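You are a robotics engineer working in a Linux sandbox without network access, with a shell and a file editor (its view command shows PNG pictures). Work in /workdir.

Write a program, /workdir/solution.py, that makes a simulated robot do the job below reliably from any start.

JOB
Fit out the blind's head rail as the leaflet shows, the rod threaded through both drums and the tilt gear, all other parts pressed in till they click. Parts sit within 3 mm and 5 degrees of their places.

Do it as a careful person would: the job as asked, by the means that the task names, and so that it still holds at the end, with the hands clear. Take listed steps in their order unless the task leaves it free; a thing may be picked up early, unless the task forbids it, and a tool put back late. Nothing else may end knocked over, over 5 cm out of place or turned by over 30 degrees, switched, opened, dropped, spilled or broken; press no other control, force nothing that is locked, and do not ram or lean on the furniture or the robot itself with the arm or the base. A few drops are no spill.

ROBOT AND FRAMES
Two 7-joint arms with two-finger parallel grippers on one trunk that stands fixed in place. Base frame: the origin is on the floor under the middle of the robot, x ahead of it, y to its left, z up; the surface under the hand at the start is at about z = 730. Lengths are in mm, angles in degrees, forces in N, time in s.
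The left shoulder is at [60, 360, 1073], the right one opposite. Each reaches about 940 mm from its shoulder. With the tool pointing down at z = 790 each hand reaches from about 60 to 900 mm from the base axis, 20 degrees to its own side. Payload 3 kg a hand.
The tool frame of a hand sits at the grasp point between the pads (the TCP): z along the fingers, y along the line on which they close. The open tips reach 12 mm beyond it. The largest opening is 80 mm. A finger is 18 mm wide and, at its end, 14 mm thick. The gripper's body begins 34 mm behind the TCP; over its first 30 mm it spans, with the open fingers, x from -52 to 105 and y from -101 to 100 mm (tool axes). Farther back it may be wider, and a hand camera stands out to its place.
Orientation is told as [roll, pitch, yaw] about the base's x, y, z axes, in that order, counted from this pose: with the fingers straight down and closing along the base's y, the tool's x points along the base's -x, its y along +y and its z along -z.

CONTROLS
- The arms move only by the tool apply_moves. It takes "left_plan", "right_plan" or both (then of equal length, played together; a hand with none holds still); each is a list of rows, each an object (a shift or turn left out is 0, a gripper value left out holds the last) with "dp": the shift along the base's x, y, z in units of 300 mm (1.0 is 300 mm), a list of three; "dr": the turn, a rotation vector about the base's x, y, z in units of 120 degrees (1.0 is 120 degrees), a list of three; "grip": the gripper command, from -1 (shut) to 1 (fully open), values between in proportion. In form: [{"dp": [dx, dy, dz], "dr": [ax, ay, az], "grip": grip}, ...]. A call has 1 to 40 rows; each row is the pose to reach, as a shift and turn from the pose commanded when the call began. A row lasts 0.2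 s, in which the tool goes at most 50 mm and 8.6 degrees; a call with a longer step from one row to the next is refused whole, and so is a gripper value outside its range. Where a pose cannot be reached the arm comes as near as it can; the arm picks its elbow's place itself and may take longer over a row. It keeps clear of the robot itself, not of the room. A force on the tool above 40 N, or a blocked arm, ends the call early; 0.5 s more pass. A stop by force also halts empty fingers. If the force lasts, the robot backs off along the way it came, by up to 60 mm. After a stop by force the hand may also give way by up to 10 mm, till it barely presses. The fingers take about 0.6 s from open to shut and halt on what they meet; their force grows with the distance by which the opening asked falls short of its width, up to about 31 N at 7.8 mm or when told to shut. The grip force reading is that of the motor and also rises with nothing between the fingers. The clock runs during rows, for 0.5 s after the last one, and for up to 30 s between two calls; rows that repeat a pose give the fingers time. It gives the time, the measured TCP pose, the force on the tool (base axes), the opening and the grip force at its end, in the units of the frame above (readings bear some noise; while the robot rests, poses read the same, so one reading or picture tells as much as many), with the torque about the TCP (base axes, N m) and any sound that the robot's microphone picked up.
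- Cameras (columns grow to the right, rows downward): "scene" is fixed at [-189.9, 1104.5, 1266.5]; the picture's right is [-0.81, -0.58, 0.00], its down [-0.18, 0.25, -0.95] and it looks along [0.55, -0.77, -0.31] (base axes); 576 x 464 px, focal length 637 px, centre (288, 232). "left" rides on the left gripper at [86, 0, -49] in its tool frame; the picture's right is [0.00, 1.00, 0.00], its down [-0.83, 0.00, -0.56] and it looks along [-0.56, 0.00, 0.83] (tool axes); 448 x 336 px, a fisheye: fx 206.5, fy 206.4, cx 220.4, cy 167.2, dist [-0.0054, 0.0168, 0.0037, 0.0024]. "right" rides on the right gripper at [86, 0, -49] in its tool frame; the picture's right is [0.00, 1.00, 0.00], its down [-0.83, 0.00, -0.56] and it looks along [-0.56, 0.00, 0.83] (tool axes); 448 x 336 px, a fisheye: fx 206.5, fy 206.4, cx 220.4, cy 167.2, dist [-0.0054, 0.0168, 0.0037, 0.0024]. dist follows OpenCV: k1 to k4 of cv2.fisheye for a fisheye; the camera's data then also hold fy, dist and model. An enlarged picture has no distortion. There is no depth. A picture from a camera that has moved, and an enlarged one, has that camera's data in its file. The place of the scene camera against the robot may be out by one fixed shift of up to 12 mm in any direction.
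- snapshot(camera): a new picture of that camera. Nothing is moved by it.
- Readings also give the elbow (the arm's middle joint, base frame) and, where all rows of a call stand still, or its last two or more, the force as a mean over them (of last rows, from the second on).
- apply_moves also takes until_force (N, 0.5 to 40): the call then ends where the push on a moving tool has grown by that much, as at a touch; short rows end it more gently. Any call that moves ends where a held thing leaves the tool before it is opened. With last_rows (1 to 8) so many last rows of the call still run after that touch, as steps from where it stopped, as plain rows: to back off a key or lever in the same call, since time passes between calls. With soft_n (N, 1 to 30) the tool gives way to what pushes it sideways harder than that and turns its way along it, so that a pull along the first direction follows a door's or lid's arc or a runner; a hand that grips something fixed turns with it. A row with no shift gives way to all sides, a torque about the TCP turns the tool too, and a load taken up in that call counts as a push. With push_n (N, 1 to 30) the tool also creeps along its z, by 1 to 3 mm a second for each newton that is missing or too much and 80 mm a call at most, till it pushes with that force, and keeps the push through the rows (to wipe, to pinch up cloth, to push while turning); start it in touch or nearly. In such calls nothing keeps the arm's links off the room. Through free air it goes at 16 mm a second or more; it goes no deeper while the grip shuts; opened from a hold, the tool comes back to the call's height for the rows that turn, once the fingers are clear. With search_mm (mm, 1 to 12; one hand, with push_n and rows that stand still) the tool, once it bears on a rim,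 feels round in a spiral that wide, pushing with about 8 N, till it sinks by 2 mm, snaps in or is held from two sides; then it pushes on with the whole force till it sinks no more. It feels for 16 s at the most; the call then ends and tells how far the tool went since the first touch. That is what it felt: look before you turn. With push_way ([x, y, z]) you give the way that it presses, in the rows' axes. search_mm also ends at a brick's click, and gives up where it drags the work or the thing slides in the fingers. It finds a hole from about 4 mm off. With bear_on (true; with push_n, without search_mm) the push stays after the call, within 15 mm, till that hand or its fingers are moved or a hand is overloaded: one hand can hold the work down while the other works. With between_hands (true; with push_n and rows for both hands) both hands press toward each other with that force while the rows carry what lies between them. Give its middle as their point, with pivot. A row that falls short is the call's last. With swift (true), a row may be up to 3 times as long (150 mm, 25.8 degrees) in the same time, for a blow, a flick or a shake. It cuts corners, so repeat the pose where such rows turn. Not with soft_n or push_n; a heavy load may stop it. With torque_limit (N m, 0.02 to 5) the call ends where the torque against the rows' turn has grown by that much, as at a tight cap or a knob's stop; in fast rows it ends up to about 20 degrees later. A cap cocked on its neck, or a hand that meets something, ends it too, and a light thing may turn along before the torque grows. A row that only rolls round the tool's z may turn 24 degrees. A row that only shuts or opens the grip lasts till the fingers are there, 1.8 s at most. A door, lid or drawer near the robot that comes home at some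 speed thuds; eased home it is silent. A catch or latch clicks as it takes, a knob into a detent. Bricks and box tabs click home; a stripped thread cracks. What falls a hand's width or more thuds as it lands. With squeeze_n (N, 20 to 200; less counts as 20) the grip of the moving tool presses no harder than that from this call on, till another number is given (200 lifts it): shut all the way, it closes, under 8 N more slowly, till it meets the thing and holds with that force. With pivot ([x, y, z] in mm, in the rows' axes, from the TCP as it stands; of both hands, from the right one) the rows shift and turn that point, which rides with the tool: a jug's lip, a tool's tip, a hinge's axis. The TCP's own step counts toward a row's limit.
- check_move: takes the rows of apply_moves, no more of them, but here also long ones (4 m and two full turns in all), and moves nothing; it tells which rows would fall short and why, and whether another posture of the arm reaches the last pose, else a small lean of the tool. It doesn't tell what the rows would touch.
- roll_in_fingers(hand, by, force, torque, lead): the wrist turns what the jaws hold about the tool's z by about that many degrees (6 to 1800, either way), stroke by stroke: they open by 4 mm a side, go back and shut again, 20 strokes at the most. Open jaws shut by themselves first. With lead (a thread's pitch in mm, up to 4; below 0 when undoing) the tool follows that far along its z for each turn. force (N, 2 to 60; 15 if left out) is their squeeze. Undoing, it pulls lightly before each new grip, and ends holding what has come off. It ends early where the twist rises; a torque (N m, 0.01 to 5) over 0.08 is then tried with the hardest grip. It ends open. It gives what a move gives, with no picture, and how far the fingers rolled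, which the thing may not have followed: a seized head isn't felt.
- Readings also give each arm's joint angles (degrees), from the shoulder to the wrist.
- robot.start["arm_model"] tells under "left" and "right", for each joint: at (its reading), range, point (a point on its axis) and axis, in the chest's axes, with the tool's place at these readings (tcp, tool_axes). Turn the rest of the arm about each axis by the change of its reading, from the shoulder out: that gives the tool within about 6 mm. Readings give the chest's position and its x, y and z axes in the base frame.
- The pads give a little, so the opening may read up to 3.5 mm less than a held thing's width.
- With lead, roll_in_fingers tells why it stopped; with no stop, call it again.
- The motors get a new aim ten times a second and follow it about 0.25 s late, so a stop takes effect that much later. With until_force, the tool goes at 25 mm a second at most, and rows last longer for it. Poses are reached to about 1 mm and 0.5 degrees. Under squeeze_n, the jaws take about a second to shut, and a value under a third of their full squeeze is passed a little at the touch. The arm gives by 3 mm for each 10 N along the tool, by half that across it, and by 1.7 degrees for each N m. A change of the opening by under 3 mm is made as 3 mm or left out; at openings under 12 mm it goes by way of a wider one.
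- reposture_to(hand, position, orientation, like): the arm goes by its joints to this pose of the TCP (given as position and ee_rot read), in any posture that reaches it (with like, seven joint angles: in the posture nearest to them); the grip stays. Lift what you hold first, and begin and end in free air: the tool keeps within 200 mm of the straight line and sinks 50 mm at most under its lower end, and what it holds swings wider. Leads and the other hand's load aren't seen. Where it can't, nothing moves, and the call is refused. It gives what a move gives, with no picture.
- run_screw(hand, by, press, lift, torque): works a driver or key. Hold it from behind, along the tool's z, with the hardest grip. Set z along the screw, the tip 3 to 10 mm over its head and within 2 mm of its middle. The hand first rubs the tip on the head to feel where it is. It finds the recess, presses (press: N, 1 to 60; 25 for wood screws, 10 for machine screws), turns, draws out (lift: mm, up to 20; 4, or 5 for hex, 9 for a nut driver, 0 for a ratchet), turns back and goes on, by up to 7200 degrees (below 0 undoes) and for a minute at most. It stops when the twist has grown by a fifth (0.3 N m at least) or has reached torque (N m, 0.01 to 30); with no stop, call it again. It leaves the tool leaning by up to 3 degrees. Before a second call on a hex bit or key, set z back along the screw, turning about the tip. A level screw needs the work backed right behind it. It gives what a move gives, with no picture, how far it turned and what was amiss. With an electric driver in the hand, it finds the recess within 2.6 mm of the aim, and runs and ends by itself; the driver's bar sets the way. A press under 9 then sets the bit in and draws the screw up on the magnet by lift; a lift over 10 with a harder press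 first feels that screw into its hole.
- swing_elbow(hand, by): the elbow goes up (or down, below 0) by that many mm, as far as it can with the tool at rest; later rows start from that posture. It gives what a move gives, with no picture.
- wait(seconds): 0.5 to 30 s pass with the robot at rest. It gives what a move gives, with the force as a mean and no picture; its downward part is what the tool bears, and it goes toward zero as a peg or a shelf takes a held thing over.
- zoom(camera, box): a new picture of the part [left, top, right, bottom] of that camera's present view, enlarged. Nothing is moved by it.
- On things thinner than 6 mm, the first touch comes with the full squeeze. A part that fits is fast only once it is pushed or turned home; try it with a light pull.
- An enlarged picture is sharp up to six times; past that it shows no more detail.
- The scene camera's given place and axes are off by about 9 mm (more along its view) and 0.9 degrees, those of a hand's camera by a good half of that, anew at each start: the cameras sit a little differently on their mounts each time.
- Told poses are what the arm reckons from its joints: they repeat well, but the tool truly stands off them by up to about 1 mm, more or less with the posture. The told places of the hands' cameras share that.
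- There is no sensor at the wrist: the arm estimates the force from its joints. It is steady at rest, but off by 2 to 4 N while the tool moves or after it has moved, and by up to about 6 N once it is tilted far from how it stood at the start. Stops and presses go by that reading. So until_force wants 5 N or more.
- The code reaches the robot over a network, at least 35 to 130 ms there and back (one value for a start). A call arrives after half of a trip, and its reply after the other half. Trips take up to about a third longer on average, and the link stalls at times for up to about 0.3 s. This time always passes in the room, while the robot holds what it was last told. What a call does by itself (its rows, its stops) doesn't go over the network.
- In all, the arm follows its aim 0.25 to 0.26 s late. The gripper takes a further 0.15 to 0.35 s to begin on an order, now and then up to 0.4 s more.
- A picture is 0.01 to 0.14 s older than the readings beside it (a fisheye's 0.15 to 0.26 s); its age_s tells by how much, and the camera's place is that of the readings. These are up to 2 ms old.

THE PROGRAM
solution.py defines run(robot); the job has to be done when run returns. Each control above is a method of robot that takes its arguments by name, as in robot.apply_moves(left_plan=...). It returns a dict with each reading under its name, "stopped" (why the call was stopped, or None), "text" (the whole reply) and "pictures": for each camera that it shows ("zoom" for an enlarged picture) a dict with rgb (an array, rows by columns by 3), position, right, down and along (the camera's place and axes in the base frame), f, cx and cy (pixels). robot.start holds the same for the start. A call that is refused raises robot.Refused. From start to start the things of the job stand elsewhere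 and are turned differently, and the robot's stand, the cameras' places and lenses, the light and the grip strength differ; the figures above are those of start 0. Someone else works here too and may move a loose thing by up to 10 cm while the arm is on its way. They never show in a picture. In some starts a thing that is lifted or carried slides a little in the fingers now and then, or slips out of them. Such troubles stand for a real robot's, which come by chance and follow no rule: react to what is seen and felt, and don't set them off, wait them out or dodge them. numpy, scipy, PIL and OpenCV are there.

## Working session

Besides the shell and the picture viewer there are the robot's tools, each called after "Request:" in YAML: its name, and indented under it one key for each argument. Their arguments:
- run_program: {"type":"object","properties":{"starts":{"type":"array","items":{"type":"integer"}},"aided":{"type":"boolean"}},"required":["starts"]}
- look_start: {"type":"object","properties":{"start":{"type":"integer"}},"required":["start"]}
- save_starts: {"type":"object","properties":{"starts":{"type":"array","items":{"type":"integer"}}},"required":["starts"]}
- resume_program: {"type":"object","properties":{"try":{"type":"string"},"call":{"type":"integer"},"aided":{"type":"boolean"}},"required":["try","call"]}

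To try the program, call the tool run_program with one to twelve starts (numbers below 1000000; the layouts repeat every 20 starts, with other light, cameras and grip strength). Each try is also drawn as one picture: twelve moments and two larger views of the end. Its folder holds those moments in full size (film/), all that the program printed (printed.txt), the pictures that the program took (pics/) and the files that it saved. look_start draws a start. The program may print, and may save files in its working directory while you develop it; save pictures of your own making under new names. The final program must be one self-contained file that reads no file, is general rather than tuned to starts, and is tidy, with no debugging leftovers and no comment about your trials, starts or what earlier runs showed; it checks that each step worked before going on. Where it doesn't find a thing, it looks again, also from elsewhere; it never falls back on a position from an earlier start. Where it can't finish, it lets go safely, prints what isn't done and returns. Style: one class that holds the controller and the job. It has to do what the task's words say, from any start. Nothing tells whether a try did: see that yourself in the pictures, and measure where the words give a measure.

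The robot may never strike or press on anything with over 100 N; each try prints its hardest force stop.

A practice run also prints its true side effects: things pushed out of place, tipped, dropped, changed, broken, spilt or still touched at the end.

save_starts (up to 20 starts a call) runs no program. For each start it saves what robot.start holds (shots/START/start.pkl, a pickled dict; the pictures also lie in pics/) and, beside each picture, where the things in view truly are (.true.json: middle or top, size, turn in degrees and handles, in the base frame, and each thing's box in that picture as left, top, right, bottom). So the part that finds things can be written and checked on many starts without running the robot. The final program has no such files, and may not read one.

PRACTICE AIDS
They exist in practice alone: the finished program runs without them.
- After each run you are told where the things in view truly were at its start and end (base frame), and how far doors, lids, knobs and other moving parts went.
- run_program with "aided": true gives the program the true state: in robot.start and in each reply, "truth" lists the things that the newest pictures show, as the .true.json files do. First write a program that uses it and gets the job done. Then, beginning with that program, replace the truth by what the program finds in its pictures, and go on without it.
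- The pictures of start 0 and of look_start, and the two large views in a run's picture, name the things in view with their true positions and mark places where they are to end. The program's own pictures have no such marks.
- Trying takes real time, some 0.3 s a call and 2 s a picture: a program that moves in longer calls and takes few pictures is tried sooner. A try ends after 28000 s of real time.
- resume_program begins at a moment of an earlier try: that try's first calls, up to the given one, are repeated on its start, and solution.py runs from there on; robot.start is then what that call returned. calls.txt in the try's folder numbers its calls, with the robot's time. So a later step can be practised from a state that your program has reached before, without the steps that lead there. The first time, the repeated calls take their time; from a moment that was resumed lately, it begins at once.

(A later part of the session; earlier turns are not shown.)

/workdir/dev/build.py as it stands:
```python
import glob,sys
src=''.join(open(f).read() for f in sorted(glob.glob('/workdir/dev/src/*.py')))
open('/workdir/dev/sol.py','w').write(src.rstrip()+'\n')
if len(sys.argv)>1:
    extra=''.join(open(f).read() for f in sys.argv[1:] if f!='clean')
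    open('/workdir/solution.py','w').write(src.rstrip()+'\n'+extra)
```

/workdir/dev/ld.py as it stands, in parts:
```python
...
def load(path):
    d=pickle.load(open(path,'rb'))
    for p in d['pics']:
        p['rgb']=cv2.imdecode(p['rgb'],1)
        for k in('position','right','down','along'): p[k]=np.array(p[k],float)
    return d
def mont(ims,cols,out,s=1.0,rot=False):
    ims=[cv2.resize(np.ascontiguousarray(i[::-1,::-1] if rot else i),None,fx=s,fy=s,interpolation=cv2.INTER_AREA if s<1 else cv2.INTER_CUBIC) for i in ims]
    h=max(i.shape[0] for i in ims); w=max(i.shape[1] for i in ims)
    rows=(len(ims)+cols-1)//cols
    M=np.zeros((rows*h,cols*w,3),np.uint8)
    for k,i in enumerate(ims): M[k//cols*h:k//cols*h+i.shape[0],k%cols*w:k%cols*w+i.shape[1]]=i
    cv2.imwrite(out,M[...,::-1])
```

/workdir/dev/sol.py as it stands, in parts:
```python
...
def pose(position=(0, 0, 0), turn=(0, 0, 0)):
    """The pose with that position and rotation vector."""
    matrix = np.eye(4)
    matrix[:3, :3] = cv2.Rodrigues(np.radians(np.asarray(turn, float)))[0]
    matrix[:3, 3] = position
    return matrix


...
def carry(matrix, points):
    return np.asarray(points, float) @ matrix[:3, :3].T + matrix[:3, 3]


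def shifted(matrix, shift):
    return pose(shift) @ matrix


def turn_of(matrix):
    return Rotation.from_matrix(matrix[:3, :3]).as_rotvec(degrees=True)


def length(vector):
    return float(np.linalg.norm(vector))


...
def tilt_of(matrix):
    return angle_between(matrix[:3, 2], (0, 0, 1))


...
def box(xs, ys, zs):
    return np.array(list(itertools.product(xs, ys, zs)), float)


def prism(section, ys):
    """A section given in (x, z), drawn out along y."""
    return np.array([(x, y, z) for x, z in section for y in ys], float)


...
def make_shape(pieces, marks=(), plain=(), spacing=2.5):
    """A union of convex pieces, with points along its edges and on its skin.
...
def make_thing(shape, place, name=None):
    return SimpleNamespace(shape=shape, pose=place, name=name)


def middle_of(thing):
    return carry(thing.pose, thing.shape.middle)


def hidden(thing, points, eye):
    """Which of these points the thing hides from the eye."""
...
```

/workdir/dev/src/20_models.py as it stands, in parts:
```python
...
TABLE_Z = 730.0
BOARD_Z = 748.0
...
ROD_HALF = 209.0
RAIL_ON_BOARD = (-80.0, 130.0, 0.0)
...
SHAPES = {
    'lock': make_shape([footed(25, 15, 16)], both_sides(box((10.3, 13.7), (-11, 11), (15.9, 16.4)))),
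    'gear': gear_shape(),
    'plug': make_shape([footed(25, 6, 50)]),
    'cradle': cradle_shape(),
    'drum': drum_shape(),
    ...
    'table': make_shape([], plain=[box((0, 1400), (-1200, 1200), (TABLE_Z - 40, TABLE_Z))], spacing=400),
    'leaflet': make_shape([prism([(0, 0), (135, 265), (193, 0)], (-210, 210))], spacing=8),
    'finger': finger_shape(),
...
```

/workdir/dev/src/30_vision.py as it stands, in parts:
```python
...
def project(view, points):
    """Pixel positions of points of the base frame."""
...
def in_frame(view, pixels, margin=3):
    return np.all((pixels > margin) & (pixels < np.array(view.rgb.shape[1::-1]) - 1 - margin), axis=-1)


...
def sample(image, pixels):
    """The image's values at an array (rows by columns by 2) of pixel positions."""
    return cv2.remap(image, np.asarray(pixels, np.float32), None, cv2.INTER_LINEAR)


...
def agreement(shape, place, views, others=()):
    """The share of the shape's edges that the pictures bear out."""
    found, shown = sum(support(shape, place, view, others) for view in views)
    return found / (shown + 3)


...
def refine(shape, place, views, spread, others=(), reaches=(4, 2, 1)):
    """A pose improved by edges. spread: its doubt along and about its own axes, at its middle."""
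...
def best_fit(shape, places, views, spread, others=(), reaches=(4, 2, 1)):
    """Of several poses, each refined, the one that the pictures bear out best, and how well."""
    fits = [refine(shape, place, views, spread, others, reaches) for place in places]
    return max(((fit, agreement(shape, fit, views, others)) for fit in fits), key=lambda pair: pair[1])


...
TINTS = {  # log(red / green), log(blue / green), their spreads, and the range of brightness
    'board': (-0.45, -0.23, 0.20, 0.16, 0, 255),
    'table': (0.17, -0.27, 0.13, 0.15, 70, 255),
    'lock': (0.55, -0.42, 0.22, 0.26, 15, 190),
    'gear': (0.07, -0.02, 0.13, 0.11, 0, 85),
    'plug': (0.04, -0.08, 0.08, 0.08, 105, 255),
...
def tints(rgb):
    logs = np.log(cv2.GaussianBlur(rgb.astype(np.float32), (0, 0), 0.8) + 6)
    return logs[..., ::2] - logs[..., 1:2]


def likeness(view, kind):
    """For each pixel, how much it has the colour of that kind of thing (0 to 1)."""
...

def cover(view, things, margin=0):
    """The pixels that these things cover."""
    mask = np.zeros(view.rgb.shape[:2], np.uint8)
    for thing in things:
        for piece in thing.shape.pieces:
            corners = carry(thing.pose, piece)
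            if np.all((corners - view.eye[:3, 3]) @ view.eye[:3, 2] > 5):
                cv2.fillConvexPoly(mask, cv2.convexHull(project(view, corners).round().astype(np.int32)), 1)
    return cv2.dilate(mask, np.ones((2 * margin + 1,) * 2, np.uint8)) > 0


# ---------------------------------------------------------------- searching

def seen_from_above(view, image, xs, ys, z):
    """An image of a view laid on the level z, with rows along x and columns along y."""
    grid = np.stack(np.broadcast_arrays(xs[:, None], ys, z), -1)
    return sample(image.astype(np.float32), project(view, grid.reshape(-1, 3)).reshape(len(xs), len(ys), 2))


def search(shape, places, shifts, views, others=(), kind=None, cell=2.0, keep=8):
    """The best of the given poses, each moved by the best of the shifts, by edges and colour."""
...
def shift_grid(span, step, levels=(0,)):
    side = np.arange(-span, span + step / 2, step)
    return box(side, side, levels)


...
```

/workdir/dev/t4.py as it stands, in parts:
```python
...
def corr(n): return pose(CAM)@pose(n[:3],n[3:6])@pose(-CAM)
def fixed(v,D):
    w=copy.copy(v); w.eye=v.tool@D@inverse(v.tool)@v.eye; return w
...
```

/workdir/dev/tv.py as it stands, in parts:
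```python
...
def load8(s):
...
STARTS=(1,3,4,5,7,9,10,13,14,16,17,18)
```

```bash
cd /workdir; python3 - <<'E'
f='dev/src/30_vision.py'; s=open(f).read()
a=s.index("def cover("); b=s.index("# ---------------------------------------------------------------- searching")
s=s[:a]+s[b:]
s+='''
def plan_view(views, kind, xs, ys, z, known=()):
    """Where on the level z the views show that kind's colour, and in how many views each spot shows."""
    grid = box(xs, ys, (z,))
    colour, count = np.zeros((2, len(xs), len(ys)), np.float32)
    for view in views:
        eye = view.eye[:3, 3]
        ground = eye + (grid - eye) * (eye[2] - min(z, BOARD_Z + 1)) / (eye[2] - z)
        shown = in_frame(view, project(view, grid))
        for thing in [*view.blinds, *known]:
            shown[shown] = ~hidden(thing, ground[shown], eye)
        shown = cv2.erode(shown.reshape(count.shape).astype(np.uint8), np.ones((3, 3), np.uint8))
        colour += shown * seen_from_above(view, likeness(view, kind), xs, ys, z)
        count += shown
    return colour / np.maximum(count, 1), count


def area_round(board, margin, step):
    corners = carry(board.pose, board.shape.pieces[0])
    return [np.arange(corners[:, k].min() - margin, corners[:, k].max() + margin, step) for k in (0, 1)]


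def likely_spots(views, kind, board, known, number):
    """The spots where a part-sized patch of that kind's colour stands on the board or the table."""
    xs, ys = area_round(board, 170, 5.0)
    z = BOARD_Z + 12
    colour, count = plan_view(views, kind, xs, ys, z, known)
    ground = sum(plan_view(views, name, xs, ys, z)[0] for name in ('board', 'table'))
    radius = np.hypot(*np.mgrid[-12:13, -12:13]) * 5.0
    inside, ring = (np.float32(mask / mask.sum()) for mask in (radius < 23, (radius > 45) & (radius < 60)))
    score = cv2.filter2D(colour, -1, inside) - cv2.filter2D(colour, -1, ring)
    score = cv2.GaussianBlur(score * np.minimum(cv2.filter2D(ground, -1, ring) + 0.2, 0.8), (0, 0), 1)
    spots = []
    while len(spots) < number and score.max() > 0.04:
        row, column = np.unravel_index(score.argmax(), score.shape)
        spots.append(np.array([xs[row], ys[column], z]))
        cv2.circle(score, (int(column), int(row)), 8, 0, -1)
    return spots


def lying_turns(kind):
    """The ways that a part may lie, in groups from the most to the least likely."""
    flat = [(0, 0, 0)] if kind == 'drum' else [(90, 0, 0), (0, 90, 0), (0, 180, 0)]
    heights = 1 - (np.arange(260) + 0.5) / 130
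    slanted = [np.degrees(np.arccos(z)) * np.array([np.cos(2.4 * k), np.sin(2.4 * k), 0])
               for k, z in enumerate(heights) if np.cos(2.4 * k) > 0]
    for tilts, step in (([(0, 0, 0)], 6), (flat, 9), (slanted[:20], 13), (slanted[20:], 15)):
        yield [pose(turn=(0, 0, yaw)) @ pose(turn=tilt) for tilt in tilts
               for yaw in range(0, 360 if np.any(tilt) else 180, step)]


def resting(shape, turn, spot, level):
    """The pose with that turn whose middle is over the spot and whose lowest corner is on the level."""
    middle = carry(turn, shape.middle)
    return shifted(turn, (spot[0] - middle[0], spot[1] - middle[1], level - carry(turn, shape.corners)[:, 2].min()))


def colour_share(kind, place, views, others=()):
    """How much of a part's picture has the part's colour."""
    shape, values = SHAPES[kind], [0.0]
    points = carry(place, shape.middle + 0.9 * (shape.skin[::3] - shape.middle))
    for view in views:
        shown = in_frame(view, project(view, points))
        for thing in [*view.blinds, *others]:
            shown[shown] = ~hidden(thing, points[shown], view.eye[:3, 3])
        if shown.any():
            values += list(sample(likeness(view, kind), project(view, points[shown])[None])[0])
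    return float(np.mean(values))


def identify(kind, spot, views, others, groups=3):
    """The pose of a part of that kind near the spot, and how well the views bear it out."""
    shape, best = SHAPES[kind], (None, 0.0)
    shifts = shift_grid(33, 2.2, (0, TABLE_Z - BOARD_Z) if groups < 4 else range(-18, 30, 9))
    for turns in itertools.islice(lying_turns(kind), groups):
        places = search(shape, [resting(shape, turn, spot, BOARD_Z) for turn in turns], shifts, views,
                        kind=kind, keep=6 + len(turns) // 40)
        place, score = best_fit(shape, places, views, (4, 4, 4, 6, 6, 6), others, (6, 4, 3, 2, 1.5, 1))
        if score > best[1] and colour_share(kind, place, views, others) > 0.35:
            best = place, score
        if best[1] > 0.8:
            break
    return best


def leaflet_from(views, board):
    """The pose of the leaning leaflet, from the foot of its white sheet, and how clear that is."""
    xs, ys = area_round(board, 450, 5.0)
    white, count = plan_view(views, 'leaflet', xs, ys, TABLE_Z)
    table = plan_view(views, 'table', xs, ys, TABLE_Z)[0]
    x, y = np.mgrid[-56:57, -56:57] * 5.0
    best = (-1.0, None)
    for yaw in np.radians(np.arange(-45, 46, 2)):
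        ahead, aside = x * np.cos(yaw) + y * np.sin(yaw), np.abs(y * np.cos(yaw) - x * np.sin(yaw))
        sheet = (ahead > 0) & (ahead < 35) & (aside < 210)
        around = (ahead > -35) & (ahead < 25) & (aside < 260) & ~sheet
        score = cv2.filter2D(white - table, -1, np.float32(sheet / sheet.sum() - around / around.sum()))
        row, column = np.unravel_index(score.argmax(), score.shape)
        best = max(best, (score.max(), pose((xs[row], ys[column], TABLE_Z), (0, 0, np.degrees(yaw)))), key=lambda b: b[0])
    return refine(SHAPES['leaflet'], best[1], views, (5, 10, 0, 0, 0, 2), [board], (16, 10, 6, 4)), best[0]


def rod_from(views, board, known):
    """The pose of the level rod, from the longest line of its colour; None if there is none."""
    xs, ys = area_round(board, 170, 3.0)
    z = BOARD_Z + 15
    rows, columns = np.nonzero(np.max([plan_view([view], 'rod', xs, ys, z, known)[0] for view in views], axis=0) > 0.4)
    points, best = np.column_stack([xs[rows], ys[columns]]), (0, None)
    for yaw in range(-90, 90) if len(points) else ():
        turn = pose(turn=(0, 0, yaw))
        across, along = (points @ turn[:2, :2]).T
        counts, lines = np.histogram(across, np.arange(across.min() - 3, across.max() + 9, 3))
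        near = np.abs(across - lines[np.convolve(counts, (1, 1, 1), 'same').argmax()] - 1.5) < 6
        near &= np.abs(along - np.median(along[near])) < ROD_HALF + 60
        filled = len(np.unique(along[near] // 10)) + near.sum() / 100
        if filled > best[0]:
            best = filled, turn @ pose((across[near].mean(), np.percentile(along[near], (1, 99)).mean(), z - 0.0))
    return best[1] if best[0] > 24 else None

'''
s=s.replace("z - 0.0","z")
open(f,'w').write(s)
f='dev/src/20_models.py'; s=open(f).read()
s=s.replace("""make_shape([prism([(0, 0), (135, 265), (193, 0)], (-210, 210))], spacing=8)""","""make_shape([prism([(0, 0), (135, 265), (136, 264), (1, 0)], (-210, 210))], spacing=8,
                          plain=[prism([(20, 0), (135, 240), (193, 0)], (-200, 200))])""")
open(f,'w').write(s)
E
python3 dev/build.py
cat > dev/t7.py <<'E'
from t4 import *
C=pickle.load(open('dev/out/cal.pkl','rb'))
K={'cord lock':'lock','tilt gear':'gear','end plug':'plug','drum cradle':'cradle','tape drum':'drum','centre brace':'brace','tilt rod':'rod'}
def getcast(v):
    t=tints(v.rgb); m=likeness(v,'board')>.8
    return np.median(t[m],axis=0)-TINTS['board'][:2]
for s in map(int,sys.argv[1:]) if sys.argv[1:] else STARTS:
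    V,TR,B=load8(s)
    V=[fixed(v,corr(C[s,v.hand])) for v in V]
    cast={v.hand:getcast(v) for v in V if v.tag=='over'}
    for v in V: v.cast=cast[v.hand]
    over=[v for v in V if v.tag in('over',)]
    board=make_thing(SHAPES['board'],pose(B)); rail=make_thing(SHAPES['rail'],pose(B+RAIL_ON_BOARD))
    t0=time.time()
    L,sc=leaflet_from(over,board); t=[t for t in TR if t['name']=='leaflet'][0]
    print(s,'cast',{k:c.round(2) for k,c in cast.items()},'leaflet',round(float(sc),2),round(float(agreement(SHAPES['leaflet'],L,over)),2),(carry(L,(96.5,0,133))-t['centre']).round(1),(turn_of(L)[2]-t['yaw']-90).round(1),round(time.time()-t0,1))
    known=[rail,make_thing(SHAPES['leaflet'],L)]
    t0=time.time(); R=rod_from(over,board,known); print('   rod',None if R is None else ((R[:3,3]-B-(121,0,21)).round(1),turn_of(R)[2].round(1)),round(time.time()-t0,1))
    for kind,num in (('brace',1),('lock',1),('drum',2),('gear',1),('plug',2),('cradle',2)):
        t0=time.time()
        spots=likely_spots(over,kind,board,known+[board],num+3); t1=time.time()-t0
        ts=[t for t in TR if K.get(t['name'])==kind]; o=f'   {kind} '
        for t in ts:
            d=[length((sp-t['centre'])[:2]) for sp in spots]
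            if not d: o+='NOSPOT '; continue
            i=int(np.argmin(d))
            z=min([v for v in V if v.tag==t['name']],key=lambda v:length(project(v,[t['centre']])[0]-224))
            t0=time.time(); T,a=identify(kind,spots[i],[z],known+[board])
            if T is None: o+=f'[{i} {d[i]:.0f} FAIL] '; continue
            th=make_thing(SHAPES[kind],T); known.append(th)
            o+=f"[{i} {d[i]:.0f} a{a:.2f} c{colour_share(kind,T,[z]):.2f} {(middle_of(th)-t['centre']).round(1)} tilt{tilt_of(T):.0f}/{t['tilt']} {time.time()-t0:.1f}s] "
        print(o,round(t1,1))
E
python3 dev/t7.py 1 4 7 16
```

```text
1 cast {'left': array([ 0.05, -0.01]), 'right': array([ 0.  , -0.01])} leaflet 1.69 0.86 [ 4.  -2.4 -0. ] -0.6 2.5
   rod (array([ 1.1, -1. , -6. ]), np.float64(1.0)) 1.7
   brace [0 2 a0.94 c0.93 [ 1.  -1.2 -0.7] tilt0/0 0.7s]  1.0
   lock [0 2 a0.80 c0.92 [-0.  -0.4  2. ] tilt2/0 3.5s]  1.0
   drum [0 193 FAIL] [3 201 FAIL]  0.8
   gear [0 15 a0.90 c0.63 [ 0.7 -1.  -0.4] tilt0/0 0.8s]  0.9
   plug [1 244 FAIL] [0 11 a0.91 c0.98 [-0.3 -2.1 -4.9] tilt2/0 4.1s]  0.8
   cradle [1 156 FAIL] [0 2 a0.90 c0.84 [ 0.8 -1.5 -1.3] tilt0/0 1.1s]  1.0
4 cast {'left': array([0.04, 0.02]), 'right': array([0.04, 0.  ])} leaflet 1.36 0.69 [6.8 2.5 0. ] -0.1 2.0
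   rod (array([ 1.4,  2.1, -6. ]), np.float64(0.0)) 1.2
   brace [0 2 a0.94 c0.90 [-0.6  1.  -0.7] tilt0/0 0.6s]  0.7
   lock [0 7 a0.86 c0.85 [ 1.4  1.3 -0.7] tilt0/0 0.5s]  0.8
   drum [0 199 FAIL] [0 210 FAIL]  0.9
   gear [1 3 a0.87 c0.45 [-0.1  0.3 -2.3] tilt92/90 1.6s]  1.0
   plug [4 137 FAIL] [0 7 a0.96 c0.99 [ 1.4  0.8 -1. ] tilt1/0 0.5s]  0.9
   cradle [1 1 a0.89 c0.87 [-0.5  0.7 -1.3] tilt1/0 0.6s] [0 3 a0.92 c0.94 [-0.2  0.9  1.1] tilt0/0 0.7s]  0.8
7 cast {'left': array([0.03, 0.02]), 'right': array([-0.04,  0.04])} leaflet 1.57 0.81 [ 3.1  0.  -0. ] 0.5 2.1
   rod (array([ 1.1,  0. , -6. ]), np.float64(1.0)) 1.5
   brace [0 2 a0.93 c0.93 [ 1.7 -2.7 -5. ] tilt0/0 0.6s]  0.8
   lock [0 8 a0.95 c0.78 [-1.7 -1.  -4.4] tilt2/0 2.6s]  0.9
   drum [0 199 FAIL] [0 224 FAIL]  0.9
   gear [1 3 a0.62 c0.37 [-7.6  1.9 15.9] tilt97/90 4.9s]  0.9
   plug [1 248 FAIL] [0 11 a0.81 c0.99 [ 0.7 -2.7 -7.6] tilt1/0 0.6s]  1.0
   cradle [2 18 a0.86 c0.59 [0.3 0.7 0.6] tilt22/23 0.9s] [0 4 a0.85 c0.92 [ 1.4 -0.   0.5] tilt0/0 0.8s]  1.0
16 cast {'left': array([0.04, 0.01]), 'right': array([-0.  ,  0.01])} leaflet 1.68 0.84 [ 4.4  0.8 -0. ] -0.5 2.4
   rod (array([ 1.6,  0.2, -6. ]), np.float64(1.0)) 1.7
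   brace [0 2 a0.90 c0.94 [ 1.2 -1.1 -4.4] tilt0/0 0.6s]  1.1
   lock [0 4 a0.67 c0.91 [-2.6 -2.  -9.6] tilt7/0 4.1s]  0.9
   drum [0 193 FAIL] [0 207 FAIL]  1.1
   gear [1 6 a0.75 c0.59 [-5.   1.4 11. ] tilt3/0 4.4s]  1.0
   plug [3 22 a0.96 c0.59 [ 0.3  1.4 -0.1] tilt1/0 0.7s] [0 11 a0.96 c0.99 [ 0.5 -1.2 -0.7] tilt1/0 0.8s]  1.1
   cradle [0 3 a0.80 c0.95 [0.7 1.1 0.8] tilt0/0 6.9s] [1 6 a0.72 c0.60 [ 0.1 -1.4  4.6] tilt89/90 6.7s]  1.1
```

```bash
cd /workdir; cat > dev/t8.py <<'E'
from t4 import *
C=pickle.load(open('dev/out/cal.pkl','rb'))
def getcast(v):
    t=tints(v.rgb); m=likeness(v,'board')>.8
    return np.median(t[m],axis=0)-TINTS['board'][:2]
ims=[]
for s in (1,4):
    V,TR,B=load8(s)
    V=[fixed(v,corr(C[s,v.hand])) for v in V]
    cast={v.hand:getcast(v) for v in V if v.tag=='over'}
    for v in V: v.cast=cast[v.hand]
    over=[v for v in V if v.tag in('over',)]
    board=make_thing(SHAPES['board'],pose(B)); rail=make_thing(SHAPES['rail'],pose(B+RAIL_ON_BOARD))
    xs,ys=area_round(board,170,5.)
    ims+=[seen_from_above(v,v.rgb,xs,ys,760).astype(np.uint8) for v in over]
    for kind in('table','board','drum','gear','plug','cradle'):
        c,n=plan_view(over,kind,xs,ys,760,[rail,board] if kind not in('table','board') else [])
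        ims.append(np.dstack([c*255,c*255,np.maximum(c*255,(n==0)*150)]).astype(np.uint8))
mont(ims,4,'dev/out/a.png',1.9,True)
E
python3 dev/t8.py
```

```text
(no output)
```

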